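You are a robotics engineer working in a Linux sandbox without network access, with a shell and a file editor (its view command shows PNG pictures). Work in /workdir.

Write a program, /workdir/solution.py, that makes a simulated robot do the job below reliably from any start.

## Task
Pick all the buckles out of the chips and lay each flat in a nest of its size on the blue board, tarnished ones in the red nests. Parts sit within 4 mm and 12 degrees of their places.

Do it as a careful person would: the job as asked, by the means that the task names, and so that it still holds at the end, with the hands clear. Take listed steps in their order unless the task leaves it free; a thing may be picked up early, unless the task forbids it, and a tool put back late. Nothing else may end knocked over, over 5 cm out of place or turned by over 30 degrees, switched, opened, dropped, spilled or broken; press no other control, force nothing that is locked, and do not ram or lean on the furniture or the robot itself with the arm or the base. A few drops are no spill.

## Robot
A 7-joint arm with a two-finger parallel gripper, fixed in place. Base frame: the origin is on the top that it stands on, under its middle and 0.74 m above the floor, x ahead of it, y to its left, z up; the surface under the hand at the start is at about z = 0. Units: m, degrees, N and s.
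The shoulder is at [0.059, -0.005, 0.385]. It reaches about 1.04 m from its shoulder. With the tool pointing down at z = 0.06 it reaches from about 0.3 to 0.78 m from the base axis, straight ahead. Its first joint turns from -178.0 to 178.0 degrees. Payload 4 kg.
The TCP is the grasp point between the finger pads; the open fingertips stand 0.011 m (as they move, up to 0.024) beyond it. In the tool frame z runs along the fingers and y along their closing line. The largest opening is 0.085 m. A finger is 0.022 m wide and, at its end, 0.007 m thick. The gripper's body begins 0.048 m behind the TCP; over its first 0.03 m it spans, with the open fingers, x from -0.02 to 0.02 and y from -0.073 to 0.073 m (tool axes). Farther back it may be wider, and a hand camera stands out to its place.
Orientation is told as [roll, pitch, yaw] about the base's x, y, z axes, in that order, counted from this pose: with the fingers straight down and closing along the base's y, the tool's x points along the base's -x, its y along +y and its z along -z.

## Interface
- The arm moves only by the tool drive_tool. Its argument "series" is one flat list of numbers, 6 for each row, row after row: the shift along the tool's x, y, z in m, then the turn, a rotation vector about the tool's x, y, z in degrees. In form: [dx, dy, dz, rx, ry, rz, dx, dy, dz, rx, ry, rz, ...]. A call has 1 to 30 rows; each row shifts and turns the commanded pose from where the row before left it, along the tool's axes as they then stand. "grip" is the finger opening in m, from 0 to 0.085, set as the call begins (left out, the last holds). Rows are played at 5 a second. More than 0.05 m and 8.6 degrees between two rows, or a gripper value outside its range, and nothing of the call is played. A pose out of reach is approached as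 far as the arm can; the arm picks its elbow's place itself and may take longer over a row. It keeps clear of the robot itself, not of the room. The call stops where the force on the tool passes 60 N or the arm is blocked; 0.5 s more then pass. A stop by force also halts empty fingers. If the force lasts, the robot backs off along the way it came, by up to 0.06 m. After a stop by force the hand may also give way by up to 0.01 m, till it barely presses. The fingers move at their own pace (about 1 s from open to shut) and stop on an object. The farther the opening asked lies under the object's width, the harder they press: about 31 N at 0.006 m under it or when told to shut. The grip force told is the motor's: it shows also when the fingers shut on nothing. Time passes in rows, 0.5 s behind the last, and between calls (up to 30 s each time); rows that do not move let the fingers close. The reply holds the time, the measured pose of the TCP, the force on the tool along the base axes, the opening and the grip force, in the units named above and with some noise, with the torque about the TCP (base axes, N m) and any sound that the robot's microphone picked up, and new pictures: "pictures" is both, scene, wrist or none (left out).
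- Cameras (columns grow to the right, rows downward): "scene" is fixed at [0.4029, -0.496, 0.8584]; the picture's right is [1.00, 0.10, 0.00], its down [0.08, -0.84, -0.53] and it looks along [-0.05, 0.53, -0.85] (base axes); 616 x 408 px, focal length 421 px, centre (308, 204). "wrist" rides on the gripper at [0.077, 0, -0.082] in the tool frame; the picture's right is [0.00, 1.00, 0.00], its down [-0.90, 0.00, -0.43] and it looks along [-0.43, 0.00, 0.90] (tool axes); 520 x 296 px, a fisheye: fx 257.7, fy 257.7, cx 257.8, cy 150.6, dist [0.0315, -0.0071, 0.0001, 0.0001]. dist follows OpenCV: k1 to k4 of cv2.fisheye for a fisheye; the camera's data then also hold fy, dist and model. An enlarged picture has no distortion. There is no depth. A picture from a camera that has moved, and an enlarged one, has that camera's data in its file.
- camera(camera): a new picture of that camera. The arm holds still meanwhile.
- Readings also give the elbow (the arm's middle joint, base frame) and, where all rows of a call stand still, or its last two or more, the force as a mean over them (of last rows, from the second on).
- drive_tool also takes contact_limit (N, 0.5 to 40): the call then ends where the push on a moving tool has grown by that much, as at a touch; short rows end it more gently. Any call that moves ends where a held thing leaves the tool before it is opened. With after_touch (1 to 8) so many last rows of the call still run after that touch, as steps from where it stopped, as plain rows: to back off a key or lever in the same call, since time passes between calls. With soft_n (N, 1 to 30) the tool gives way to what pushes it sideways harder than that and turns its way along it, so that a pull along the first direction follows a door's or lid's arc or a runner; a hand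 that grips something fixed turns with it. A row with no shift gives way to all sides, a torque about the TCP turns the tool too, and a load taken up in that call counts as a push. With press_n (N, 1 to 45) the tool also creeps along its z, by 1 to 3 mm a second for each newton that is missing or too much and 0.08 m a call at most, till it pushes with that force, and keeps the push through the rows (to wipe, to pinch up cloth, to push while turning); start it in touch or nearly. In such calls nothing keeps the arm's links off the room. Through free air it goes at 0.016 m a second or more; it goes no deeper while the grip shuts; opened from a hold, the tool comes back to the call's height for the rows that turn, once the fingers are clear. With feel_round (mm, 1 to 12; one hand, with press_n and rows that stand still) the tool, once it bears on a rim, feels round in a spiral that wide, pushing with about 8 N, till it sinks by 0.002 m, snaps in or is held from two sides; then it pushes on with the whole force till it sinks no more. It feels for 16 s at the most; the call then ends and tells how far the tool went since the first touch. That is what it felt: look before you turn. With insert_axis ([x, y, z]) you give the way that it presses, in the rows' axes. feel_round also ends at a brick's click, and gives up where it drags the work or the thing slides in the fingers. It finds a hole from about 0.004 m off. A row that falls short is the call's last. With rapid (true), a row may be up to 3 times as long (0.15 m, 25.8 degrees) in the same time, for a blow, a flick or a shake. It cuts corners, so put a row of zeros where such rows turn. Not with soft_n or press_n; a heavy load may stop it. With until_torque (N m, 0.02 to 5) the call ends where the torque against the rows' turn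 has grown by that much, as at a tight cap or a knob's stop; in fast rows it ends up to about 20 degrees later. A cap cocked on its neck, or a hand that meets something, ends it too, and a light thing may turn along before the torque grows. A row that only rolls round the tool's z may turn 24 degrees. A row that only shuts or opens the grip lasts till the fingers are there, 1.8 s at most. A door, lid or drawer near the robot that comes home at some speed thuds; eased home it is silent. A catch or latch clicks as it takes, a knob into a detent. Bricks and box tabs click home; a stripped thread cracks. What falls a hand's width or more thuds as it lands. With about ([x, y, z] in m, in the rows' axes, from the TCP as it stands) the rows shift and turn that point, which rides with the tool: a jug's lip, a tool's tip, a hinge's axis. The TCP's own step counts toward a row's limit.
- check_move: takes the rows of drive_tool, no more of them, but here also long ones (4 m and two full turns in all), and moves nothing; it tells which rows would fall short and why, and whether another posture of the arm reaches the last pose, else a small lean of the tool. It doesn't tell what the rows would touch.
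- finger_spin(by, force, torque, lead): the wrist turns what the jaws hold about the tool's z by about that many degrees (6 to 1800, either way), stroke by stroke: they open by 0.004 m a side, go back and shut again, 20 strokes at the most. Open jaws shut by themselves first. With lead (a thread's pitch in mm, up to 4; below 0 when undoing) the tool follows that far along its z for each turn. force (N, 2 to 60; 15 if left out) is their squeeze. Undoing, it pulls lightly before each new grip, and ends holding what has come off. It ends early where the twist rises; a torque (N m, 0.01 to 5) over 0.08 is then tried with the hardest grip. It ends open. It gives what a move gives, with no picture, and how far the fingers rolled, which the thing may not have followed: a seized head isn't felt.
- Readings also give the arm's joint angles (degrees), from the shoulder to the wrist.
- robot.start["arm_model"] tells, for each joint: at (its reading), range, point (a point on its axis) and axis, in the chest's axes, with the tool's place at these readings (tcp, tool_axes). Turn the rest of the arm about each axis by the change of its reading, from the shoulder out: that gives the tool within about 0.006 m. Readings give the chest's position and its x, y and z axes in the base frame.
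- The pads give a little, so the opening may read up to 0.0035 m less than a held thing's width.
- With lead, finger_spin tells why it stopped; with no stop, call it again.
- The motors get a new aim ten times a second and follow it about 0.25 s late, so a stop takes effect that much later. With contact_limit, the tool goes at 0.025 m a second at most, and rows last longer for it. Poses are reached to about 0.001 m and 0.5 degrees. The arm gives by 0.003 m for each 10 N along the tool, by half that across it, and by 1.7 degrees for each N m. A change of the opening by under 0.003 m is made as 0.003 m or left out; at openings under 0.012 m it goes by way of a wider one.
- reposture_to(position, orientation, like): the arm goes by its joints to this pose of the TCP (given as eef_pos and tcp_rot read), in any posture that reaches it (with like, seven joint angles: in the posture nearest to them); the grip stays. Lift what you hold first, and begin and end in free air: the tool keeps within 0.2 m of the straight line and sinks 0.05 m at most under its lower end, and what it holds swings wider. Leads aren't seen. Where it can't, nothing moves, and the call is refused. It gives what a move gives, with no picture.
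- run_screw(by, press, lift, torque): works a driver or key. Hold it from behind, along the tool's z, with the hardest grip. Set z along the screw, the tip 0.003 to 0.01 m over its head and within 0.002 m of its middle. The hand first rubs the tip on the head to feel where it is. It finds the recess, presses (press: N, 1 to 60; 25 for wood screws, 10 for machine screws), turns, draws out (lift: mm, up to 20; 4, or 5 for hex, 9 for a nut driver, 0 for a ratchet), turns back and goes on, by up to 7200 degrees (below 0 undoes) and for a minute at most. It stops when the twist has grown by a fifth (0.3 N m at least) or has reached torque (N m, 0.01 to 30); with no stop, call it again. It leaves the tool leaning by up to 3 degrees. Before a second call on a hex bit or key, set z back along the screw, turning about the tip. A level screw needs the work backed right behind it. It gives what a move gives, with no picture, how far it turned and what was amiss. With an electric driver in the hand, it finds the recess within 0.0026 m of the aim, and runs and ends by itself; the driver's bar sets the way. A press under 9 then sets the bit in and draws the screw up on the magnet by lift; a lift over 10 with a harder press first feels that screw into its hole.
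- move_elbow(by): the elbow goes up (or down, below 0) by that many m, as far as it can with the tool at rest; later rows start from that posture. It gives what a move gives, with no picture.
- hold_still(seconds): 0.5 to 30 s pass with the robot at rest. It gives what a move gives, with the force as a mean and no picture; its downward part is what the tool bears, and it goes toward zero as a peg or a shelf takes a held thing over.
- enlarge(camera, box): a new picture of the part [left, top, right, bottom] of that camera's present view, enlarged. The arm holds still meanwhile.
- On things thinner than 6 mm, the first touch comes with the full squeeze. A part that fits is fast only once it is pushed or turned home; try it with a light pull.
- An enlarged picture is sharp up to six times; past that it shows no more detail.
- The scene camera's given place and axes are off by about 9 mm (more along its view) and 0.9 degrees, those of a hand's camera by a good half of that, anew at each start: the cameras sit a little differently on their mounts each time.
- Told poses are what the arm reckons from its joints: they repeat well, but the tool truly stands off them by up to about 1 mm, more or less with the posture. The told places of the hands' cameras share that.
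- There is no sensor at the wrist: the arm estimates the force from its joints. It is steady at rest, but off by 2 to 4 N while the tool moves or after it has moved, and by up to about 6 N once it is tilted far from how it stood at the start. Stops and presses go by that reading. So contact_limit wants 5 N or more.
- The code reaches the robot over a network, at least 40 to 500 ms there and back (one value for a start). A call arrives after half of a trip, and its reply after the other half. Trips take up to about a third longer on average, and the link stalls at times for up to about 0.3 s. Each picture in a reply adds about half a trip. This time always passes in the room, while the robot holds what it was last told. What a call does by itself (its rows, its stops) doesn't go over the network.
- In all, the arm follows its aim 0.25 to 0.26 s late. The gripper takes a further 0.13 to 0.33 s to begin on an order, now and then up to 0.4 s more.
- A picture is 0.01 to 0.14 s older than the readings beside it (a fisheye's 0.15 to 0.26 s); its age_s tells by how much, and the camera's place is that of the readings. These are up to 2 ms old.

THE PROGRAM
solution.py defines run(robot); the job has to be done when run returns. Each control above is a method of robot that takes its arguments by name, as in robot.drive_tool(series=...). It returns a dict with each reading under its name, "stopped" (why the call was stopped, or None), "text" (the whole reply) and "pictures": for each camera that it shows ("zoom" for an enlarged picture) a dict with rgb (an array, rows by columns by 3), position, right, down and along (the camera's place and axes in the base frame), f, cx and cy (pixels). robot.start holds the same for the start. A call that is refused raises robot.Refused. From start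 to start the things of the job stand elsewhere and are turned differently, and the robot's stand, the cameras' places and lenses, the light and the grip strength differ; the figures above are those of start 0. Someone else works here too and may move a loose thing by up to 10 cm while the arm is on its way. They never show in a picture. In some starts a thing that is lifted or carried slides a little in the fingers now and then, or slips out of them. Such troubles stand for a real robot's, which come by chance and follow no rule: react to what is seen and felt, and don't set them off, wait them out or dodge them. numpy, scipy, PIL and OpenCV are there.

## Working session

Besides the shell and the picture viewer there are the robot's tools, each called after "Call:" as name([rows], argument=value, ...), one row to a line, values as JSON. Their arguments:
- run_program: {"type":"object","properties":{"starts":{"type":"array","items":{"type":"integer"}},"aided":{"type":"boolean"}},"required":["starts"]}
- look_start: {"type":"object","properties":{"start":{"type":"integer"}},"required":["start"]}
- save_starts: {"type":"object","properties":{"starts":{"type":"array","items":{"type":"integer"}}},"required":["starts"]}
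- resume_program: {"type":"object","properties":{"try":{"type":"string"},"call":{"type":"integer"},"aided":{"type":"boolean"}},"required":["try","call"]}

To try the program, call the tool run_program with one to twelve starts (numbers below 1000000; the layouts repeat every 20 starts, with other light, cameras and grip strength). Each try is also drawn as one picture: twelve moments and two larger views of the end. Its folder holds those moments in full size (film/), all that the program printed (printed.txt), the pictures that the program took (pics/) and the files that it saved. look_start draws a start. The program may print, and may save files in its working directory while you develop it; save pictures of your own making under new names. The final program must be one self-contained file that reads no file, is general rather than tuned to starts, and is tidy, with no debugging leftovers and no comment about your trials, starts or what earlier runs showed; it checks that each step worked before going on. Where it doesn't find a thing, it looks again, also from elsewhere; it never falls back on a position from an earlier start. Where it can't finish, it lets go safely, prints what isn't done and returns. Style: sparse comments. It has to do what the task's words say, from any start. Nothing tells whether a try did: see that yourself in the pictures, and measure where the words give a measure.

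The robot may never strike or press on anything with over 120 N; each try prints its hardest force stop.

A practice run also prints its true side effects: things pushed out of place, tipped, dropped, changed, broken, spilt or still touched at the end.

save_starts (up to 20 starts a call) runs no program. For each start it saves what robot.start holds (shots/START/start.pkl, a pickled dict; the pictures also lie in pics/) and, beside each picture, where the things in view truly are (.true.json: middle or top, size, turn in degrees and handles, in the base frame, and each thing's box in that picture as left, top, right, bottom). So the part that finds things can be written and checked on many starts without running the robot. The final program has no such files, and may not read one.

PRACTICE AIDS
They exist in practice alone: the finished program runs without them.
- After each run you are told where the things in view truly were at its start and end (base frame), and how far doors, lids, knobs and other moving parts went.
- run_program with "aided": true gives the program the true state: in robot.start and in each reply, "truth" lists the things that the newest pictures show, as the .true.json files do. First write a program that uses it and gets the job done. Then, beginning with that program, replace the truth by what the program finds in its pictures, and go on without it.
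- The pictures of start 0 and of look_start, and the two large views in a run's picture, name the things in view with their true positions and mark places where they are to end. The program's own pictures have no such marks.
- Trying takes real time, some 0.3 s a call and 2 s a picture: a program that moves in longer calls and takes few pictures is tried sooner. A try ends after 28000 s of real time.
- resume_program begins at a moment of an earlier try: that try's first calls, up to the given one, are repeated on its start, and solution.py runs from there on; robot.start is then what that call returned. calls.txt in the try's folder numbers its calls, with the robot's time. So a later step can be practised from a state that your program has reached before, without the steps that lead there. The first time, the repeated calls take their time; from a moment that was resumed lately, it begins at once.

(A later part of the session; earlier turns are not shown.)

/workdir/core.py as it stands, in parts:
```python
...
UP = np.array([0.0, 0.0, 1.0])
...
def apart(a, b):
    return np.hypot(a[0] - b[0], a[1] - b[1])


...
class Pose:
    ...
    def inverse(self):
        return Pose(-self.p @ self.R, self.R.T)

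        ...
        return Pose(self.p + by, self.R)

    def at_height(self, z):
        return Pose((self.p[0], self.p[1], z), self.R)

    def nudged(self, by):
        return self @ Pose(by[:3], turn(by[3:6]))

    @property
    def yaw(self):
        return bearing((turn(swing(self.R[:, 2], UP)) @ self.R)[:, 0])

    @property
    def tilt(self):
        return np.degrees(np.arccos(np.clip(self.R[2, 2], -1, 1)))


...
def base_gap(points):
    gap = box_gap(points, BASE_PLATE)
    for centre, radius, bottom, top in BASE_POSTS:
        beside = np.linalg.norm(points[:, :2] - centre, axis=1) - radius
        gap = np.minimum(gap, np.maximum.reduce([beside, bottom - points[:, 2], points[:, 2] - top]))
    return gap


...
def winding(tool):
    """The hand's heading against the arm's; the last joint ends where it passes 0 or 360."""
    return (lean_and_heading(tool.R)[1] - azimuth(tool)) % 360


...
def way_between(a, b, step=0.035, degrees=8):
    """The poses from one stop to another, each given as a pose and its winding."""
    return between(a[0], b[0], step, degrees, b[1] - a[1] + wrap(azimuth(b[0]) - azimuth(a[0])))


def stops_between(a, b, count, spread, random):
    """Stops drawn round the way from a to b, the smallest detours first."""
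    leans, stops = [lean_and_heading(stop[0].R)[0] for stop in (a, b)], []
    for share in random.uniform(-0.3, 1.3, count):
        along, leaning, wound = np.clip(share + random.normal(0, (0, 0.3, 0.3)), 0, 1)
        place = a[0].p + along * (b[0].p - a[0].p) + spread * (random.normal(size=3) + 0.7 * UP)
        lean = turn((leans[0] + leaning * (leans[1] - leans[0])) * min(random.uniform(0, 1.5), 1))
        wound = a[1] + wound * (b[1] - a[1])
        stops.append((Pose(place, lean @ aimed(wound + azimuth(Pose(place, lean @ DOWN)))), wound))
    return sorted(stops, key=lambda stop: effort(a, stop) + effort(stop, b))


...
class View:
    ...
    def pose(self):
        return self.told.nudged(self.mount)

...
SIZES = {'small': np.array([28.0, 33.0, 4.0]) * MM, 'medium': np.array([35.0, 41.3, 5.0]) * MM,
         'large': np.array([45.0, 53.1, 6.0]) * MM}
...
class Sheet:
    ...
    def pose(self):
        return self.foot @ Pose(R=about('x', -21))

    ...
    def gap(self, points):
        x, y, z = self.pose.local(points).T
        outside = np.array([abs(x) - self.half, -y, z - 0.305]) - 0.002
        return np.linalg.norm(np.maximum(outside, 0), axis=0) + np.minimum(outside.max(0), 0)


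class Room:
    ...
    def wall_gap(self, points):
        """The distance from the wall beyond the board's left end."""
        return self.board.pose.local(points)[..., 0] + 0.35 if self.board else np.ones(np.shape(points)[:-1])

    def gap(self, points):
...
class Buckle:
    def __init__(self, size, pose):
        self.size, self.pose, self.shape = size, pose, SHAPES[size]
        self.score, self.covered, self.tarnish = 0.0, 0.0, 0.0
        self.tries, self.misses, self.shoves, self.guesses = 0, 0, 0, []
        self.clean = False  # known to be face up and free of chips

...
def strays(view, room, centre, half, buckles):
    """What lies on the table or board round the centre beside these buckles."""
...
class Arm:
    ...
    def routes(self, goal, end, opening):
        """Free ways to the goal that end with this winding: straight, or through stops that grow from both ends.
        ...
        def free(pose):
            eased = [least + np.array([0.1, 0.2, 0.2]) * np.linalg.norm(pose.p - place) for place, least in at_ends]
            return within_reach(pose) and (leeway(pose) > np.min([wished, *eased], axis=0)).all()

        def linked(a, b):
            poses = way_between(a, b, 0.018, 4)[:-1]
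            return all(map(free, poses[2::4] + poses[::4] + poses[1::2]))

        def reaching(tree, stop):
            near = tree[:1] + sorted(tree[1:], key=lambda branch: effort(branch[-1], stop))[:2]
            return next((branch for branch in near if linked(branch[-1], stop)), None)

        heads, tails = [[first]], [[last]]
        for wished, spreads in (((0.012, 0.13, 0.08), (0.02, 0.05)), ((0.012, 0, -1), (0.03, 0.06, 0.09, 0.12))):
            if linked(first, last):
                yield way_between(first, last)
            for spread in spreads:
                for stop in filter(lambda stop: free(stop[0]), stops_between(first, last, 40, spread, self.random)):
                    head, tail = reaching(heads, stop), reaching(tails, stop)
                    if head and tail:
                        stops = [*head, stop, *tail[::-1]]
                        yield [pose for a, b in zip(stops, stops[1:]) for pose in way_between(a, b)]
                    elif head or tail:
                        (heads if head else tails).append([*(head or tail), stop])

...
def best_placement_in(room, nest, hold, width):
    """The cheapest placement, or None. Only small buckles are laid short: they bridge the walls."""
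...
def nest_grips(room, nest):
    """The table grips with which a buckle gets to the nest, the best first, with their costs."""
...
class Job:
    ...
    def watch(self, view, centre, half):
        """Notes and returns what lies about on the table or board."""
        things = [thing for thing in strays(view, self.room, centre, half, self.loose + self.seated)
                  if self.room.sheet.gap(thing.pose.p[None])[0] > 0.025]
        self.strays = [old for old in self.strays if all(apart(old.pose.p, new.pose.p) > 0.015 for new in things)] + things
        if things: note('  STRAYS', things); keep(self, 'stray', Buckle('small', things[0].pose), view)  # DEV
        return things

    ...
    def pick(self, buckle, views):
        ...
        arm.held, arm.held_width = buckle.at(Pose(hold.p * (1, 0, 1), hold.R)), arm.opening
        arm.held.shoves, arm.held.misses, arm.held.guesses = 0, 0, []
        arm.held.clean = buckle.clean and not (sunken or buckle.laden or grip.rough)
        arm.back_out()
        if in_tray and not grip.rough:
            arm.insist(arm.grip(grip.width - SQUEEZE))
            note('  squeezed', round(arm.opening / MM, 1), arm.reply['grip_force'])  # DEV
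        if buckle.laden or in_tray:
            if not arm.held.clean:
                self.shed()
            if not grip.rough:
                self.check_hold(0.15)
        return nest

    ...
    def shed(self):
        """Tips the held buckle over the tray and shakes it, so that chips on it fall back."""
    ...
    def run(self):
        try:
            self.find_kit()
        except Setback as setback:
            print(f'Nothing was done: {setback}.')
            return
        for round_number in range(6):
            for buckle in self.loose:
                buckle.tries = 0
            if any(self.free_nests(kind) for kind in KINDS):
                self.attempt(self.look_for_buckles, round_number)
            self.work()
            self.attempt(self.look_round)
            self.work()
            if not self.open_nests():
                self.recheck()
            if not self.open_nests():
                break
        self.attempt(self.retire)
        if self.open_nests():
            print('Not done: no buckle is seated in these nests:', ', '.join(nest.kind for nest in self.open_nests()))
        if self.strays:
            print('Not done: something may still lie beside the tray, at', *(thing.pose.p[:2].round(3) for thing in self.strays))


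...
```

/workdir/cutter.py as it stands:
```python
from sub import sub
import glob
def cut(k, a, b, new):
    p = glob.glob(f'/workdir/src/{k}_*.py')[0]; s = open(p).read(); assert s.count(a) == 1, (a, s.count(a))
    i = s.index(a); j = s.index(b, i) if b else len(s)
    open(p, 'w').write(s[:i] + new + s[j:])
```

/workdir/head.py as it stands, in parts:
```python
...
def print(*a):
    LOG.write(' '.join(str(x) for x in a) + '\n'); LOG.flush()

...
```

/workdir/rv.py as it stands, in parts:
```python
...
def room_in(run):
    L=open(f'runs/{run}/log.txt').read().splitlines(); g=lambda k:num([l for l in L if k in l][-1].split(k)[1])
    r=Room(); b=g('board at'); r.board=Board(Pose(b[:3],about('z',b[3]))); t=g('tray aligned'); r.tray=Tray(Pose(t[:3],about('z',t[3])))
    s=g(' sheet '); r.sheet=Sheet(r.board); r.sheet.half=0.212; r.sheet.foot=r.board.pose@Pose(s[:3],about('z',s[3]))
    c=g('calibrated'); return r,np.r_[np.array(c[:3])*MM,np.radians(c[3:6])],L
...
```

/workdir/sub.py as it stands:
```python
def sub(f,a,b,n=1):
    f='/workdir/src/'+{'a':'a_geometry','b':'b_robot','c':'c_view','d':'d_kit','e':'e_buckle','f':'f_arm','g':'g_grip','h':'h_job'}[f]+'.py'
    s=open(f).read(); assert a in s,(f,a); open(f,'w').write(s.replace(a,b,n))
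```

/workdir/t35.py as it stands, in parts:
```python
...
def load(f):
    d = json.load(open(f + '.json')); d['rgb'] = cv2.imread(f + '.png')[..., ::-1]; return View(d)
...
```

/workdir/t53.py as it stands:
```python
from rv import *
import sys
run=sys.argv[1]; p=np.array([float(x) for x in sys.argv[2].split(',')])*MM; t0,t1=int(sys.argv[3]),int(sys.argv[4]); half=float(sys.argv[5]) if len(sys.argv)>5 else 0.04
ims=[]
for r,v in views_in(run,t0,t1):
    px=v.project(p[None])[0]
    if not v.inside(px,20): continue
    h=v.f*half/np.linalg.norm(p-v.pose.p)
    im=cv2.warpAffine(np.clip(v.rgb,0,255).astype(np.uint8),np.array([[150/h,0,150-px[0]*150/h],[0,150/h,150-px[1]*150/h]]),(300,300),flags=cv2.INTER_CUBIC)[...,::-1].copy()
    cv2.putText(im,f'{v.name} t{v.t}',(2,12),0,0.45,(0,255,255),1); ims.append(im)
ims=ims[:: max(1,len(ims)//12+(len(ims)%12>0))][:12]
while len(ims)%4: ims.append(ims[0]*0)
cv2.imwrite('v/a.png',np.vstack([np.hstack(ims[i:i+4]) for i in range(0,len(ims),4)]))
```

View /workdir/v/a.png

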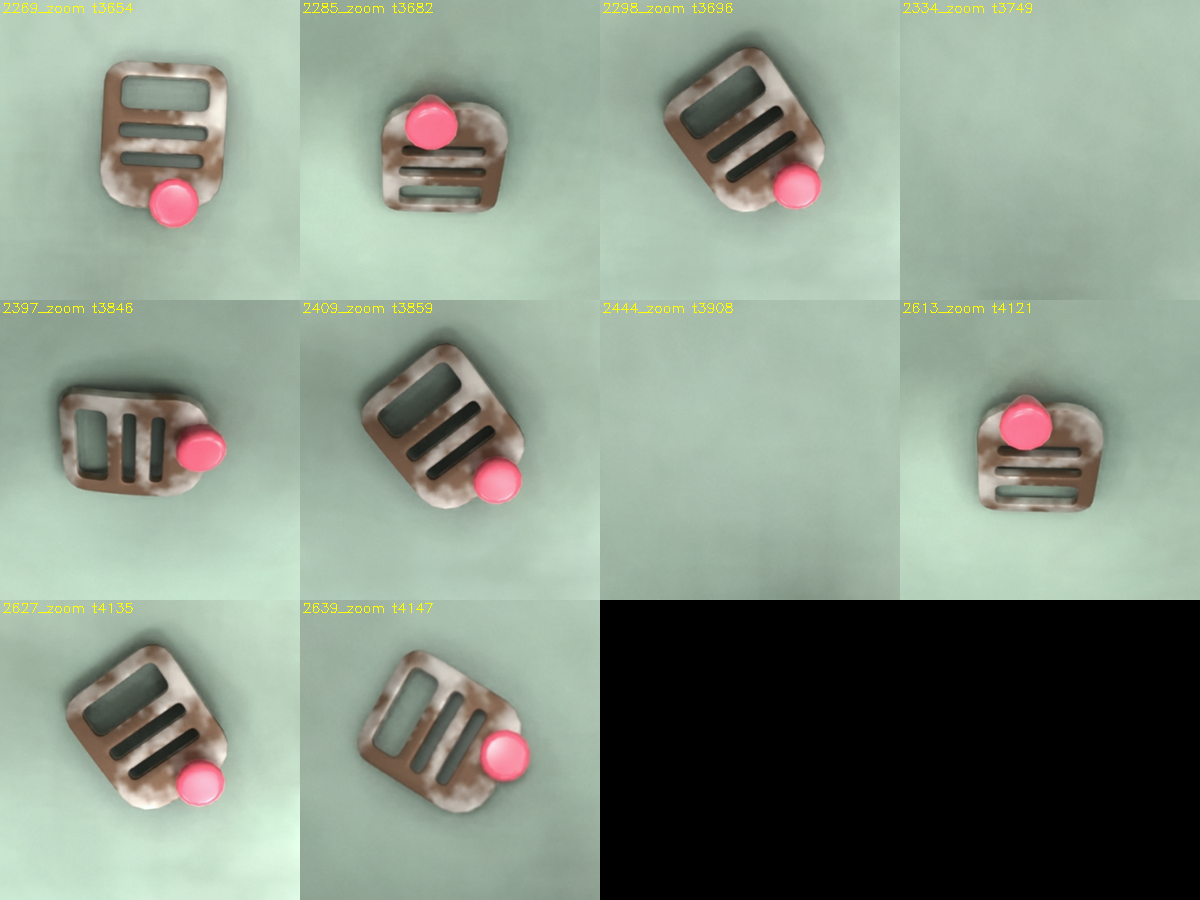

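```bash
cd /workdir; cat > e3.py <<'EOF'
from cutter import *
sub('e', "self.tries, self.misses, self.shoves, self.guesses = 0, 0, 0, []", "self.tries, self.misses, self.shoves, self.shakes, self.guesses = 0, 0, 0, 0, []")
sub('e', '''    @property
    def laden(self):
        return self.covered > 0.03
''', '''    @property
    def has_stuck_chip(self):
        return self.shakes >= 4

    @property
    def laden(self):
        return self.covered > 0.03 and not self.has_stuck_chip
''')
sub('h', '''        things = [thing for thing in strays(view, self.room, centre, half, self.loose + self.seated)
                  if self.room.sheet.gap(thing.pose.p[None])[0] > 0.025]
''', '''        buckles = self.loose + self.seated
        things = [thing for thing in strays(view, self.room, centre, half, buckles)
                  if self.room.sheet.gap(thing.pose.p[None])[0] > 0.025 and self.room.wall_gap(thing.pose.p) > 0.02
                  and not any(b.has_stuck_chip and apart(b.pose.p, thing.pose.p) < 0.75 * SIZES[b.size][1] for b in buckles)]
''')
sub('h', '''            if not arm.held.clean:
                self.shed()
''', '''            if not arm.held.clean:
                arm.held.shakes += not in_tray
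                self.shed()
''')
sub('h', '''        if self.strays:
            print(''', '''        if any(buckle.has_stuck_chip and buckle.covered > 0.02 for buckle in self.seated):
            print('Not done: a chip could not be shaken off a buckle.')
        if self.strays:
            print(''')
EOF
python3 e3.py; python3 build.py core; grep -h "STRAYS" runs/026_*/log.txt | grep -o "<stray \[[^>]*>" | awk '{$1=$1};1' | python3 -c "
import sys,re,collections
c=collections.Counter()
for l in sys.stdin:
    n=[float(x) for x in re.findall(r'-?\d+\.?\d*',l)]
    if n[0]<120 : c[(round(n[0]/10)*10,round(n[1]/10)*10,n[2],l.split()[-1])]+=1
print(sorted(c.items(),key=lambda x:-x[1]))"; grep -n "survey\|HANDLE" runs/026_start307/log.txt | tail -32 | cut -c1-130; python3 t53.py 026_start307 485,8,21 0 5200 0.04
```

```text
[((-100, 180, 4.0, 'True>'), 3), ((-120, 180, 4.0, 'True>'), 3), ((30, 580, 4.0, 'True>'), 3), ((50, 680, 4.0, 'True>'), 3), ((40, 660, 4.0, 'True>'), 3), ((10, 560, 4.0, 'True>'), 2), ((10, 570, 4.0, 'True>'), 2), ((-70, 130, 4.0, 'False>'), 2), ((30, 660, 4.0, 'True>'), 2), ((-140, 480, 4.0, 'True>'), 2), ((80, 130, 4.0, 'True>'), 1), ((50, 610, 4.0, 'True>'), 1), ((50, 600, 4.0, 'False>'), 1), ((-90, 180, 4.0, 'True>'), 1), ((-70, 420, 4.0, 'False>'), 1), ((-210, 490, 4.0, 'True>'), 1), ((-140, 100, 4.0, 'True>'), 1), ((-70, 150, 4.0, 'False>'), 1), ((-180, 450, 4.0, 'True>'), 1), ((-80, 120, 4.0, 'False>'), 1), ((-170, 460, 4.0, 'False>'), 1), ((40, 660, 4.0, 'False>'), 1), ((10, 640, 4.0, 'True>'), 1), ((30, 650, 4.0, 'True>'), 1), ((-110, 380, 4.0, 'False>'), 1), ((-100, 380, 4.0, 'True>'), 1), ((-60, 420, 4.0, 'True>'), 1), ((100, 580, 4.0, 'True>'), 1)]
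970:2074 HANDLE <small [607.6 -20.9  10.7] yaw -105.9 tilt 24.9 s 0.83 c 0.02 b -0.04> open 3
985:2109 HANDLE <small [340.7 114.9   6.4] yaw 52.5 tilt 2.0 s 0.31 c 0.34 b -0.03> open 3
1002:2151 HANDLE <small [602.2 -22.4   8.7] yaw -94.7 tilt 10.1 s 0.63 c 0.07 b -0.04> open 3
1019:2183 HANDLE <small [356.4 104.7   6.1] yaw 50.5 tilt 7.8 s 0.24 c 0.36 b -0.02> open 3
1052:2245 HANDLE <small [ 298.4 -174.9    2. ] yaw -75.0 tilt 0.0 s 0.44 c 0.29 b -0.02> open 3
1092:2305 HANDLE <small [601.3 -25.1   6.2] yaw -94.5 tilt 1.0 s 0.50 c 0.04 b -0.03> open 3
1112:2355 HANDLE <small [173.2 215.1  20. ] yaw -44.9 tilt 0.0 s 0.85 c 0.00 b -0.02> open 3
1117:2362 HANDLE <small [613.  -25.5   4.3] yaw -93.7 tilt 2.6 s 0.55 c 0.00 b -0.02> open 2
1139:2398 HANDLE <small [612.9 -23.2   6.4] yaw -100.2 tilt 1.0 s 0.60 c 0.01 b -0.03> open 2
1152:2423 HANDLE <small [604.6 -21.3   4.7] yaw -100.0 tilt 2.1 s 0.63 c 0.01 b -0.03> open 2
1167:2451 HANDLE <small [612.1 -22.6   5.8] yaw -101.1 tilt 0.3 s 0.75 c 0.03 b -0.02> open 2
1186:2476 HANDLE <small [613.1 -22.7   5.5] yaw -101.2 tilt 0.5 s 0.77 c 0.02 b -0.02> open 2
1202:2495 HANDLE <small [613.5 -22.4   5.9] yaw -101.5 tilt 0.4 s 0.63 c 0.06 b -0.04> open 2
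1215:2517 HANDLE <small [609.  -24.2   6.5] yaw -101.6 tilt 4.1 s 0.62 c 0.02 b -0.03> open 2
1226:2538 HANDLE <small [600.7 -23.8   4.6] yaw -100.6 tilt 3.1 s 0.61 c 0.00 b -0.03> open 2
1241:2561 HANDLE <small [597.  -22.9   5.8] yaw -98.9 tilt 4.8 s 0.70 c 0.00 b -0.03> open 2
1257:2581 HANDLE <small [598.1 -23.9   5.5] yaw -101.6 tilt 0.8 s 0.70 c 0.03 b -0.04> open 2
1271:2607 HANDLE <large [409.3 -11.3  17. ] yaw -146.5 tilt 4.4 s 0.34 c 0.11 b -0.02> open 2
1343:2796 survey 1 
1416:3022 HANDLE <small [604.1 -25.5   9.2] yaw -100.5 tilt 21.6 s 0.54 c 0.00 b -0.03> open 2
1432:3051 HANDLE <small [600.8 -22.4   4.4] yaw -100.6 tilt 1.3 s 0.47 c 0.00 b -0.02> open 2
1444:3069 HANDLE <small [603.8 -25.2   5.3] yaw -100.8 tilt 2.1 s 0.76 c 0.04 b -0.03> open 2
1478:3128 HANDLE <small [ 270.1 -203.3    2. ] yaw -90.0 tilt 0.0 s 0.75 c 0.00 b -0.02> open 2
1495:3151 HANDLE <small [ 269.2 -203.     2. ] yaw -87.7 tilt 0.0 s 0.84 c 0.00 b -0.03> open 2
1539:3215 HANDLE <small [224.3 164.1  20. ] yaw -44.9 tilt 0.0 s 0.80 c 0.00 b -0.03> open 2
1601:3422 survey 1 
1603:3422 HANDLE <small [ 523.8 -138.9   16.1] yaw 43.4 tilt 97.8 s 0.21 c 0.27 b 0.01> open 1
1650:3587 survey 0
1753:3961 survey 1 
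1755:3961 HANDLE <small [ 457.3 -186.3   16.1] yaw -53.6 tilt 24.7 s 0.24 c 0.00 b -0.01> open 1
1820:4164 survey 1 
1822:4164 HANDLE <small [484.2  10.6  18.3] yaw 62.5 tilt 67.3 s 0.20 c 0.22 b -0.02> open 1
```

View /workdir/v/a.png

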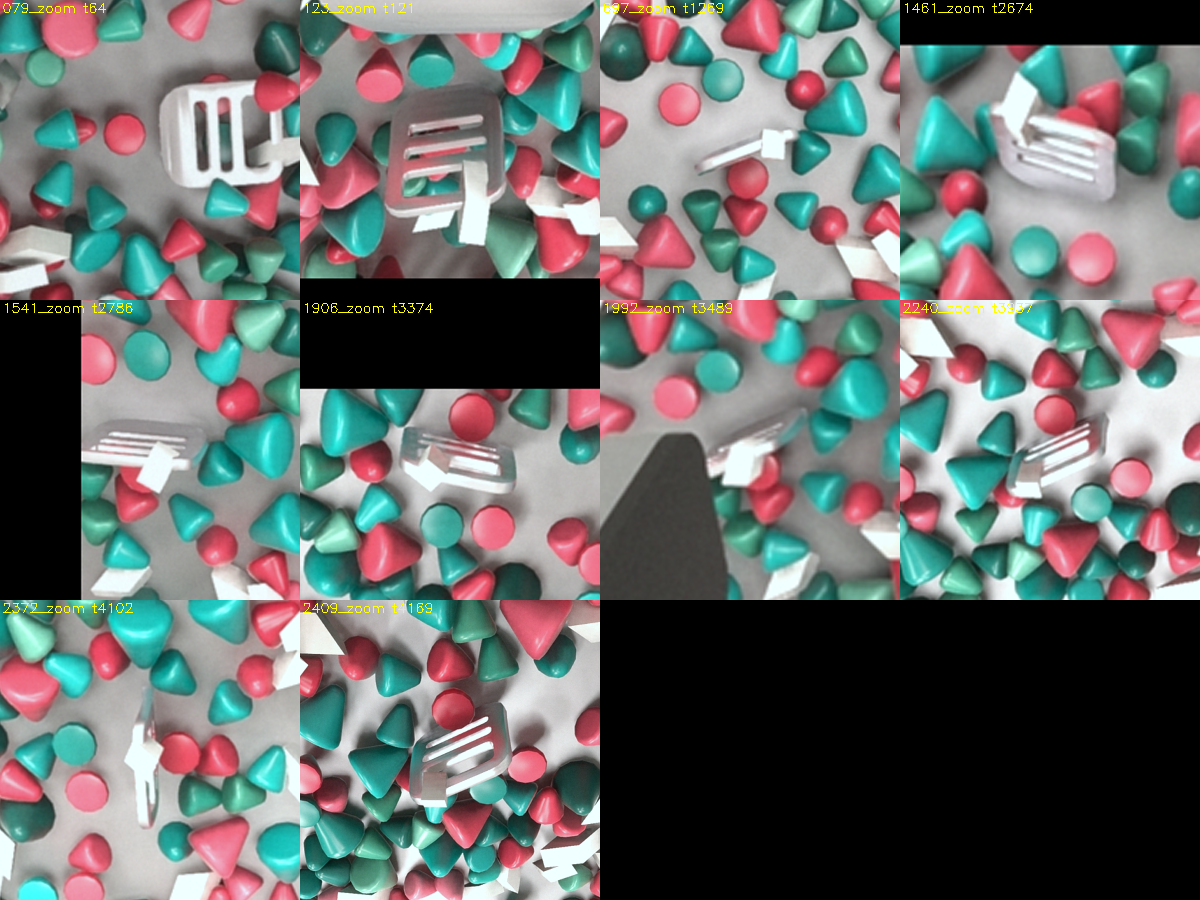

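```bash
cd /workdir; python3 hs.py 026_start300 0 5200 | cut -c1-150 | grep -n "LOST" ; python3 - <<'EOF'
import re
L=open('/workdir/runs/026_start300/log.txt').read().splitlines()
idx=[i for i,l in enumerate(L) if 'SETBACK' in l]
for i in idx:
    for j in range(i-1,i-4,-1):
        if '    at [' in L[j]:
            z=float(re.findall(r'-?\d+\.\d*',L[j].split(' at ')[1])[2])
            if z>0.14: print('\n'.join(l[:150] for l in L[j-7:i+1])); print()
            break
EOF
sed -n 1,60p t36.py | cut -c1-180
```

```text
2:116 larg [409 -160 22] t0 s.81 c.00 T- G(0,-1,b3.8) 53/53 h1.3 8N place LOST
11:501 larg [505 -175 22] t1 s.78 c.00 T- G(90,0,b5.4) 45/45 h-0.4 10N place LOST
17:670 medi [338 -98 22] t3 s.78 c.00 T- G(90,-2,b4.4) 35/35 h0.8 11N LOST
36:1485 smal [369 -374 2] t0 s.90 c.00 T- ok G(39,51,b1.5) 37/38 h-0.3 20N LOST
41:1702 smal [270 -276 2] t0 s.87 c.00 T- ok G(141,39,b1.3) 38/38 h0.2 21N LOST
43:1766 smal [320 -256 2] t0 s.91 c.00 T- ok G(141,39,b1.3) 37/38 h1.1 20N LOST
44:1800 smal [314 -252 2] t0 s.90 c.00 T- ok G(141,39,b1.3) 37/38 h0.5 20N LOST
45:1836 smal [312 -246 2] t0 s.90 c.00 T- ok G(141,39,b1.3) 37/38 h0.0 21N LOST
48:2012 smal [272 -273 2] t0 s.91 c.00 T- ok G(141,39,b1.3) 37/38 h0.0 21N LOST
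54:2177 tarn [346 -9 13] t30 s.35 c.06 T- G(180,14,b1.1) 32/33 h0.3 5N LOST
75:2928 tarn [370 -375 2] t0 s.63 c.00 T- str ok G(90,35,b2.5) 28/28 h0.3 25N LOST
86:3526 tarn [300 -259 2] t0 s.74 c.00 T- ok G(39,43,b1.4) 37/38 h-0.1 21N LOST
1857     at [ 0.3176 -0.2419  0.0248] [0.0, 39.1, 32.1] h 50 q [ -10   64   12  104   28   42 -156] F [0.6, -0.5, 1.2] w 0.0411 0.0 e [0. 0. 0.]  
1858     at [ 0.3176 -0.2419  0.0247] [0.0, 39.1, 32.1] h 50 q [ -10   64   12  104   28   42 -156] F [0.7, -0.5, 1.3] w 0.0384 0.2 e [0. 0. 0.]  
1859     at [ 0.3166 -0.2418  0.0248] [0.0, 39.1, 32.1] h 50 q [ -10   64   12  104   28   42 -156] F [1.1, -0.5, 1.7] w 0.0377 8.4 e [0. 0. 0.]  
1861     at [ 0.3167 -0.2417  0.0249] [0.1, 39.1, 32.1] h 50 q [ -10   64   12  104   28   42 -156] F [1.1, -0.5, 1.5] w 0.0371 20.9 e [0. 0. 0.]  
1861   closed 37.1 of 37.8 high 0.0 20.9
1862     at [ 0.3165 -0.2416  0.0603] [0.0, 39.1, 32.1] h 50 q [ -10   59   12  106   27   45 -154] F [0.2, -1.1, 0.1] w 0.0371 20.6 e [-0.2  0.1  0.4
1869     at [0.2024 0.0853 0.1915] [-2.6, 32.9, 81.8] h 24 q [  74   30   20  134   10   46 -160] F [0.3, -1.6, 1.3] w 0.0371 20.6 e [ 0.8 -0.  -1.7] 
1870     at [0.1368 0.1662 0.1727] [0.1, 25.9, 86.7] h 12 q [  87   31   18  131   -3   44 -161] F [-0.8, -1.7, 0.4] w 0.0309 0.0 e [-18.5  41.1 -19.1
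1870 SOUND ['heard: thud']
1870 SETBACK stopped in row 5: the held thing left the tool; the commanded pose is now the measured one

3163     at [ 0.6899 -0.2842  0.221 ] [0.0, 15.4, 64.2] h 82 q [ -9  68  41  31 -22  87 -88] F [-2.2, -1.6, 0.7] w 0.0853 0.0 e [ 1.3 -0.4 -0. ]  
3167     at [ 0.8018 -0.1189  0.2209] [0.1, 15.5, 139.3] h 145 q [  3  64  29  39 -19  68 -27] F [-2.4, -1.0, 1.2] w 0.0853 0.1 e [-0.9  0.5 -0.1]  
3174     at [0.6459 0.0636 0.2207] [0.0, 15.6, 139.2] h 126 q [ 31  44  32  84 -14  46 -40] F [-1.3, -1.2, -0.2] w 0.0853 0.1 e [-0.5 -0.2 -0.3]  
3177     at [ 0.564  -0.0443  0.2212] [0.1, 15.6, 139.6] h 138 q [ 22  34  31 105 -12  34 -28] F [-2.7, -0.1, 0.7] w 0.0853 0.0 e [ 0.3 -0.6  0.2]  
3181     at [ 0.4217 -0.1852  0.221 ] [0.1, 15.5, 139.6] h 163 q [ -6  21  23 126 -13  20  -2] F [-1.3, 0.1, 0.2] w 0.0853 0.1 e [-0.3  0.1 -0. ]  
3186     at [0.2711 0.0541 0.2094] [-0.4, 25.3, 94.3] h 51 q [ 94  38  74 138 -19  40 -91] F [-1.8, -1.8, 1.5] w 0.0853 0.0 e [ 0.3 -0.1  0.8]  
3188     elbow 0.067 to 0.005 [  67   22   31  137   16   38 -136] 2714.8 None
3191     at [0.4154 0.1584 0.2208] [0.0, 15.6, 94.7] h 60 q [  50   31   22  108    4   50 -118] F [-2.2, -1.0, 1.1] w 0.0853 0.0 e [ 0.1  0.3 -0.2]  
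3193 CLEAR <stray [-98. 176.   4.] 14x7 chip True>
3242 SETBACK no place to look from

3757     at [0.6988 0.0297 0.2271] [0.0, 5.5, -0.3] h -3 q [   9   60   20   43  -17   85 -176] F [-1.6, -0.3, 0.3] w 0.0853 0.1 e [-0.3  0.   0.3]  
3760     at [ 0.6538 -0.0912  0.2213] [0.0, 15.5, -15.1] h -6 q [  -1   64   31   39  -26   97 -175] F [-1.5, -0.2, 1.5] w 0.0853 0.0 e [0.2 0.5 0.3] 
3764     at [ 0.5122 -0.2324  0.2211] [0.1, 15.4, -15.1] h 10 q [  -9   51   34   71  -20   80 -153] F [-1.2, 0.3, 0.2] w 0.0853 0.0 e [-0.   0.4  0.1
3767     at [ 0.328  -0.0486  0.2219] [-0.1, 15.4, -15.1] h -4 q [  16   26   38  121  -17   55 -163] F [-1.7, -0.6, 0.4] w 0.0853 0.0 e [-0.4  0.4  0
3772     at [ 0.3637 -0.0137  0.2205] [15.5, -0.1, 74.9] h 80 q [  3  26  11 115  -8  55 -91] F [-1.1, -1.4, 1.9] w 0.0853 0.0 e [ 0.1 -0.2 -1. ]  
3774     at [0.3989 0.022  0.2208] [0.1, -15.6, 164.9] h 165 q [ -9  30 -12 108   2  58 -19] F [-0.3, 0.4, 0.7] w 0.0853 0.0 e [-0.1  0.2 -0.6]  
3776     at [0.4347 0.0566 0.2209] [-15.4, -0.1, -105.4] h 250 q [-20  39 -38 100  17  63  51] F [-1.7, -1.3, -0.4] w 0.0853 0.0 e [ 0.3 -0.5 -0.3]  
3778     at [0.47   0.0926 0.2209] [-0.1, 15.3, -14.8] h 337 q [-25  54 -62  92  36  74 122] F [-2.1, -1.1, 0.4] w 0.0853 0.1 e [ 0.2  0.2 -0.1]  
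3780 CLEAR <stray [-97. 176.   4.] 14x6 chip True>
3831 SETBACK no place to look from

import json, types, os, importlib.util, sys
os.makedirs('/tmp/t36', exist_ok=True); os.chdir('/tmp/t36')
spec = importlib.util.spec_from_file_location('S', '/workdir/solution.py'); S = importlib.util.module_from_spec(spec); spec.loader.exec_module(S)
globals().update({k: v for k, v in vars(S).items() if not k.startswith('__')})
import pickle
start = pickle.load(open('/workdir/shots/0/start.pkl', 'rb'))
class Refused(Exception): pass
class Robot:
    Refused = Refused; block = 0; force = 5.0
    def __init__(s): s.start = dict(start); s.pose = Pose(start['eef_pos'], DOWN); s.w = 0.085
    def reply(s, **k):
        e = Rotation.from_matrix(s.pose.R @ DOWN).as_euler('xyz', degrees=True)
        return dict(s.start, eef_pos=s.pose.p.tolist(), tcp_rot=e.tolist(), width=s.w, grip_force=s.force*(s.w<=s.block), stopped=None, text="", **k)
    def drive_tool(s, series, grip=None, **k):
        for r in np.reshape(series, (-1, 6)): s.pose = s.pose @ Pose(r[:3], turn(np.radians(r[3:])))
        if grip is not None: s.w = max(grip, s.block)
        return s.reply()
    def check_move(s, series): return {}
    def hold_still(s, seconds): return s.reply()
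    def move_elbow(s, by): return s.reply()
    def enlarge(s, camera, box):
        c = s.pose @ CAMERA
        return s.reply(pictures={'zoom': dict(rgb=np.random.randint(0, 255, (600, 600, 3)).astype(np.uint8), position=c.p, right=c.R[:, 0], down=c.R[:, 1], along=c.R[:, 2], f=900, 
job = Job(Robot()); room = job.room
room.board = Board(Pose((0.086, 0.266, 0))); room.sheet = Sheet(room.board); room.tray = Tray(room.board.pose @ Pose((0.37, 0.006, 0)))
room.sheet.half = 0.212; room.sheet.foot = room.board.pose @ Pose((0.17, 0.16, 0))
for i in (0, 1):
    nest = room.board.nests[i]; b = Buckle('small', Pose()); b.expect(room.board.pose @ nest.seat, 0.004, 0.004); job.loose = [b]
    job.arm.travel(Pose((0.1, 0.33, 0.2), aimed(90)))
    print(job.shove(b, nest, resting(0.004)), len(b.guesses))
    job.handle(b); print(job.loose, b.misses)
b = Buckle('small', Pose((0.4, 0, 0.002))); print(job.check_side(b, []))
print(os.listdir('views'))

import time
R = job.arm.robot; job.loose = []; job.steps = 1
for blk, L, chip in ((0.009, 0.014, 1), (0.033, 0.036, 0)):
    t0 = time.time(); R.block = blk
    th = Stray(np.random.rand(300, 3) * (L, 0.006, 0) + room.board.pose((0.4, -0.23, 0.004)), chip)
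    print(th, job.take_up(th, 0 if chip else 90), job.arm.held, time.time() - t0)
    job.set_down() if job.arm.held else job.put_back()
    print(job.loose)
R.block = 0; job.strays = [th]; job.clear_away(th); job.look_round(); print(job.strays)
b = Buckle('small', room.tray.pose @ Pose((0.15, 0.1, 0.008))); job.loose = [b]; print(job.shift(b)); job.recover(); print(b)
for p in ((0.108, -0.067, 0.004), (0.116, 0.04, 0.002), (0.1, -0.1, 0.002), (0.154, 0.211, 0.014)):
    t0 = time.time(); print(p, job.shift(Buckle("small", Pose(p))), time.time() - t0)
v = job.arm.look_at(b.pose.p, 0.15, 0.04); b.covered = 0.1
b.score = -1; R.block = 0.0332; R.force = 25
job.attempt(job.pick, b, [v]); job.arm.held = None
b = Buckle('small', Pose((0.125, 0.04, 0.002), about('z', 20))); b.score = -1; job.loose = [b]; v = job.arm.look_at(b.pose.p, 0.15, 0.04)
job.attempt(job.pick, b, [v]); print(job.arm.held); job.attempt(job.place, None)
print(os.popen('grep -v "    at" log.txt | tail -32 | cut -c1-150').read())
```

```bash
cd /workdir; cat > t76.py <<'EOF'
from rv import *
import time,types,sys
r,mount,L=room_in('026_start300')
print([l[:120] for l in L if ' grip <grip' in l and 1836<int(l.split()[0])<1862])
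start=pickle.load(open('shots/0/start.pkl','rb'))
for ni in (0,1,2,3,4,5):
  nest=r.board.nests[ni]; g=nest_grips(r,nest)[0][1]
  for seed in range(3):
    arm=Arm(types.SimpleNamespace(start=start),r); arm.random=np.random.default_rng(seed)
    arm.reply=dict(start,eef_pos=[0.3165,-0.2416,0.0603],tcp_rot=[0,g.lean,32.1],width=g.width); arm.wound=winding(arm.pose)
    arm.held=Buckle('small',g.tool.inverse()); p=best_placement_in(r,nest,arm.held.pose,g.width); goal=p.way[0]
    t0=time.time(); end=winding(goal); end-=360*(end>335)
    path=next(arm.routes(goal,end,g.width),None)
    if path is None: print('none'); continue
    P=np.array([x.p for x in path]); B=base_gap(P*(1,1,0)+(0,0,0.0685)); far=np.linalg.norm(P-goal.p,axis=1)>0.05
    print(ni,goal.p.round(3),round(end),'n',len(P),'zmax',P[:,2].max().round(3),'min beside',B[far].min().round(3),'at goal',B[-1].round(3),'rows<4cm',(B<0.04).sum(),round(time.time()-t0,1))
EOF
python3 t76.py 2>&1 | grep -v "grips for"
```

```text
['1848   grip <grip h 141 lean 39 along 0.0 sink 2.0 bite 1.3 span 1.1> for [-108.  -94.]']
0 [0.05  0.259 0.091] 2 n 24 zmax 0.22 min beside 0.0 at goal 0.039 rows<4cm 8 1.7
0 [0.05  0.259 0.091] 2 n 19 zmax 0.16 min beside 0.02 at goal 0.039 rows<4cm 4 1.7
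0 [0.05  0.259 0.091] 2 n 24 zmax 0.15 min beside 0.0 at goal 0.039 rows<4cm 7 1.4
1 [0.156 0.171 0.074] 333 n 44 zmax 0.11 min beside 0.051 at goal 0.036 rows<4cm 2 0.2
1 [0.156 0.171 0.074] 333 n 48 zmax 0.102 min beside 0.054 at goal 0.036 rows<4cm 2 0.4
1 [0.156 0.171 0.074] 333 n 45 zmax 0.114 min beside 0.056 at goal 0.036 rows<4cm 1 0.4
2 [0.17  0.101 0.089] -20 n 11 zmax 0.089 min beside 0.077 at goal 0.05 rows<4cm 0 0.0
2 [0.17  0.101 0.089] -20 n 11 zmax 0.089 min beside 0.077 at goal 0.05 rows<4cm 0 0.0
2 [0.17  0.101 0.089] -20 n 11 zmax 0.089 min beside 0.077 at goal 0.05 rows<4cm 0 0.0
3 [0.19  0.058 0.101] 9 n 10 zmax 0.101 min beside 0.096 at goal 0.07 rows<4cm 0 0.0
3 [0.19  0.058 0.101] 9 n 10 zmax 0.101 min beside 0.096 at goal 0.07 rows<4cm 0 0.0
3 [0.19  0.058 0.101] 9 n 10 zmax 0.101 min beside 0.096 at goal 0.07 rows<4cm 0 0.0
4 [0.097 0.272 0.092] -22 n 25 zmax 0.181 min beside 0.061 at goal 0.052 rows<4cm 0 0.9
4 [0.097 0.272 0.092] -22 n 23 zmax 0.155 min beside 0.0 at goal 0.052 rows<4cm 6 1.9
4 [0.097 0.272 0.092] -22 n 21 zmax 0.206 min beside 0.018 at goal 0.052 rows<4cm 3 1.5
5 [0.163 0.188 0.084] 329 n 43 zmax 0.115 min beside 0.057 at goal 0.043 rows<4cm 0 0.2
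5 [0.163 0.188 0.084] 329 n 44 zmax 0.1 min beside 0.061 at goal 0.043 rows<4cm 0 0.4
5 [0.163 0.188 0.084] 329 n 45 zmax 0.085 min beside 0.051 at goal 0.043 rows<4cm 0 0.2
```

```bash
cd /workdir; cat > e4.py <<'EOF'
from cutter import *
sub('f', '''        for wished, spreads in (((0.012, 0.13, 0.08), (0.02, 0.05)), ((0.012, 0, -1), (0.03, 0.06, 0.09, 0.12))):
            if linked(first, last):
                yield way_between(first, last)
            for spread in spreads:
                for stop in filter(lambda stop: free(stop[0]), stops_between(first, last, 40, spread, self.random)):
''', '''        for wished, spreads, rise in (((0.012, 0.13, 0.08), (0.02, 0.05), 0.7),
                                      ((0.012, 0, 0.05), (0.05, 0.08, 0.08, 0.11, 0.08) * bool(self.held), 0.3),
                                      ((0.012, 0, -1), (0.03, 0.06, 0.09, 0.12), 0.7)):
            if spreads and linked(first, last):
                yield way_between(first, last)
            for spread in spreads:
                for stop in filter(lambda stop: free(stop[0]), stops_between(first, last, spread, rise, self.random)):
''')
sub('b', '''def stops_between(a, b, count, spread, random):''', '''def stops_between(a, b, spread, rise, random):''')
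sub('b', "random.uniform(-0.3, 1.3, count)", "random.uniform(-0.3, 1.3, 40)")
sub('b', "spread * (random.normal(size=3) + 0.7 * UP)", "spread * (random.normal(size=3) * (1, 1, 0.3 + rise) + rise * UP)")
EOF
python3 e4.py; python3 build.py core; sed -i 's/for ni in (0,1,2,3,4,5)/for ni in (0,4)/; s/range(3)/range(6)/' t76.py; python3 t76.py 2>&1 | grep -v "grips for"
```

```text
['1848   grip <grip h 141 lean 39 along 0.0 sink 2.0 bite 1.3 span 1.1> for [-108.  -94.]']
0 [0.05  0.259 0.091] 2 n 30 zmax 0.162 min beside 0.085 at goal 0.039 rows<4cm 1 2.7
0 [0.05  0.259 0.091] 2 n 21 zmax 0.169 min beside 0.051 at goal 0.039 rows<4cm 1 1.6
0 [0.05  0.259 0.091] 2 n 21 zmax 0.123 min beside 0.05 at goal 0.039 rows<4cm 1 2.6
0 [0.05  0.259 0.091] 2 n 31 zmax 0.097 min beside 0.058 at goal 0.039 rows<4cm 1 2.7
0 [0.05  0.259 0.091] 2 n 24 zmax 0.209 min beside 0.058 at goal 0.039 rows<4cm 1 1.6
0 [0.05  0.259 0.091] 2 n 23 zmax 0.14 min beside 0.064 at goal 0.039 rows<4cm 1 1.8
4 [0.097 0.272 0.092] -22 n 25 zmax 0.181 min beside 0.061 at goal 0.052 rows<4cm 0 0.9
4 [0.097 0.272 0.092] -22 n 23 zmax 0.154 min beside 0.054 at goal 0.052 rows<4cm 0 1.9
4 [0.097 0.272 0.092] -22 n 19 zmax 0.116 min beside 0.064 at goal 0.052 rows<4cm 0 1.6
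4 [0.097 0.272 0.092] -22 n 20 zmax 0.126 min beside 0.072 at goal 0.052 rows<4cm 0 1.5
4 [0.097 0.272 0.092] -22 n 31 zmax 0.156 min beside 0.061 at goal 0.052 rows<4cm 0 1.2
4 [0.097 0.272 0.092] -22 n 29 zmax 0.151 min beside 0.059 at goal 0.052 rows<4cm 0 1.8
```

```bash
cd /workdir; grep "STRAYS" runs/026_*/log.txt | grep "stray \[ *-[0-9]*\.\|stray \[ *[0-9]\{1,2\}\. *[56][0-9][0-9]\." | sed 's/runs\/026_start//; s/log.txt//' | cut -c1-190 | head -40
```

```text
300/:3136   STRAYS [<stray [-98. 176.   4.] 14x7 chip True>]
300/:3140   STRAYS [<stray [  7. 559.   4.] 13x3 chip True>]
300/:3717   STRAYS [<stray [-97. 176.   4.] 14x6 chip True>]
300/:3721   STRAYS [<stray [ 11. 564.   4.] 8x4 chip True>, <stray [ 53. 606.   4.] 11x4 chip True>]
300/:3989   STRAYS [<stray [-123.  185.    4.] 13x4 chip True>]
300/:3993   STRAYS [<stray [ 13. 567.   4.] 11x5 chip True>, <stray [ 32. 585.   4.] 13x5 chip True>, <stray [ 47. 601.   4.] 28x5 chip False>]
300/:4075   STRAYS [<stray [-94. 181.   4.] 18x8 chip True>]
300/:4605   STRAYS [<stray [-124.  185.    4.] 13x5 chip True>]
300/:4608   STRAYS [<stray [ 12. 566.   4.] 6x5 chip True>, <stray [ 31. 584.   4.] 14x5 chip True>]
300/:4828   STRAYS [<stray [-98. 175.   4.] 17x6 chip True>]
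300/:5116   STRAYS [<stray [-124.  184.    4.] 16x5 chip True>]
300/:5120   STRAYS [<stray [ 31. 585.   4.] 18x5 chip True>]
301/:2265   STRAYS [<stray [-66. 418.   4.] 26x6 chip False>]
302/:4937   STRAYS [<stray [-208.  486.    4.] 21x8 chip True>]
303/:3140   STRAYS [<stray [-142.   98.    4.] 18x6 chip True>]
303/:3425   STRAYS [<stray [-72. 151.   4.] 32x8 chip False>]
303/:3493   STRAYS [<stray [-72. 128.   4.] 26x6 chip False>]
303/:4273   STRAYS [<stray [-73. 126.   4.] 28x9 chip False>]
304/:2525   STRAYS [<stray [ 53. 677.   4.] 11x4 chip True>]
305/:1841   STRAYS [<stray [-175.  451.    4.] 18x7 chip True>]
305/:1846   STRAYS [<stray [ 32. 656.   4.] 11x4 chip True>]
306/:3075   STRAYS [<stray [-75. 122.   4.] 27x9 chip False>]
307/:2632   STRAYS [<stray [-144.  482.    4.] 11x5 chip True>]
307/:2637   STRAYS [<stray [ 36. 661.   4.] 23x5 chip True>]
307/:3245   STRAYS [<stray [-171.  457.    4.] 42x11 chip False>]
307/:3249   STRAYS [<stray [ 37. 662.   4.] 37x5 chip False>]
307/:3457   STRAYS [<stray [ 40. 665.   4.] 11x4 chip True>]
307/:3831   STRAYS [<stray [-142.  484.    4.] 23x6 chip True>]
307/:3835   STRAYS [<stray [ 36. 661.   4.] 24x3 chip True>, <stray [ 51. 676.   4.] 11x5 chip True>]
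307/:3989   STRAYS [<stray [ 12. 637.   4.] 21x4 chip True>, <stray [ 32. 657.   4.] 13x4 chip True>, <stray [ 52. 676.   4.] 16x4 chip True>]
307/:4203   STRAYS [<stray [ 29. 654.   4.] 13x4 chip True>]
310/:2163   STRAYS [<stray [-107.  383.    4.] 34x14 chip False>]
311/:1615   STRAYS [<stray [-105.  382.    4.] 24x11 chip True>, <stray [-57. 424.   4.] 10x4 chip True>]
```

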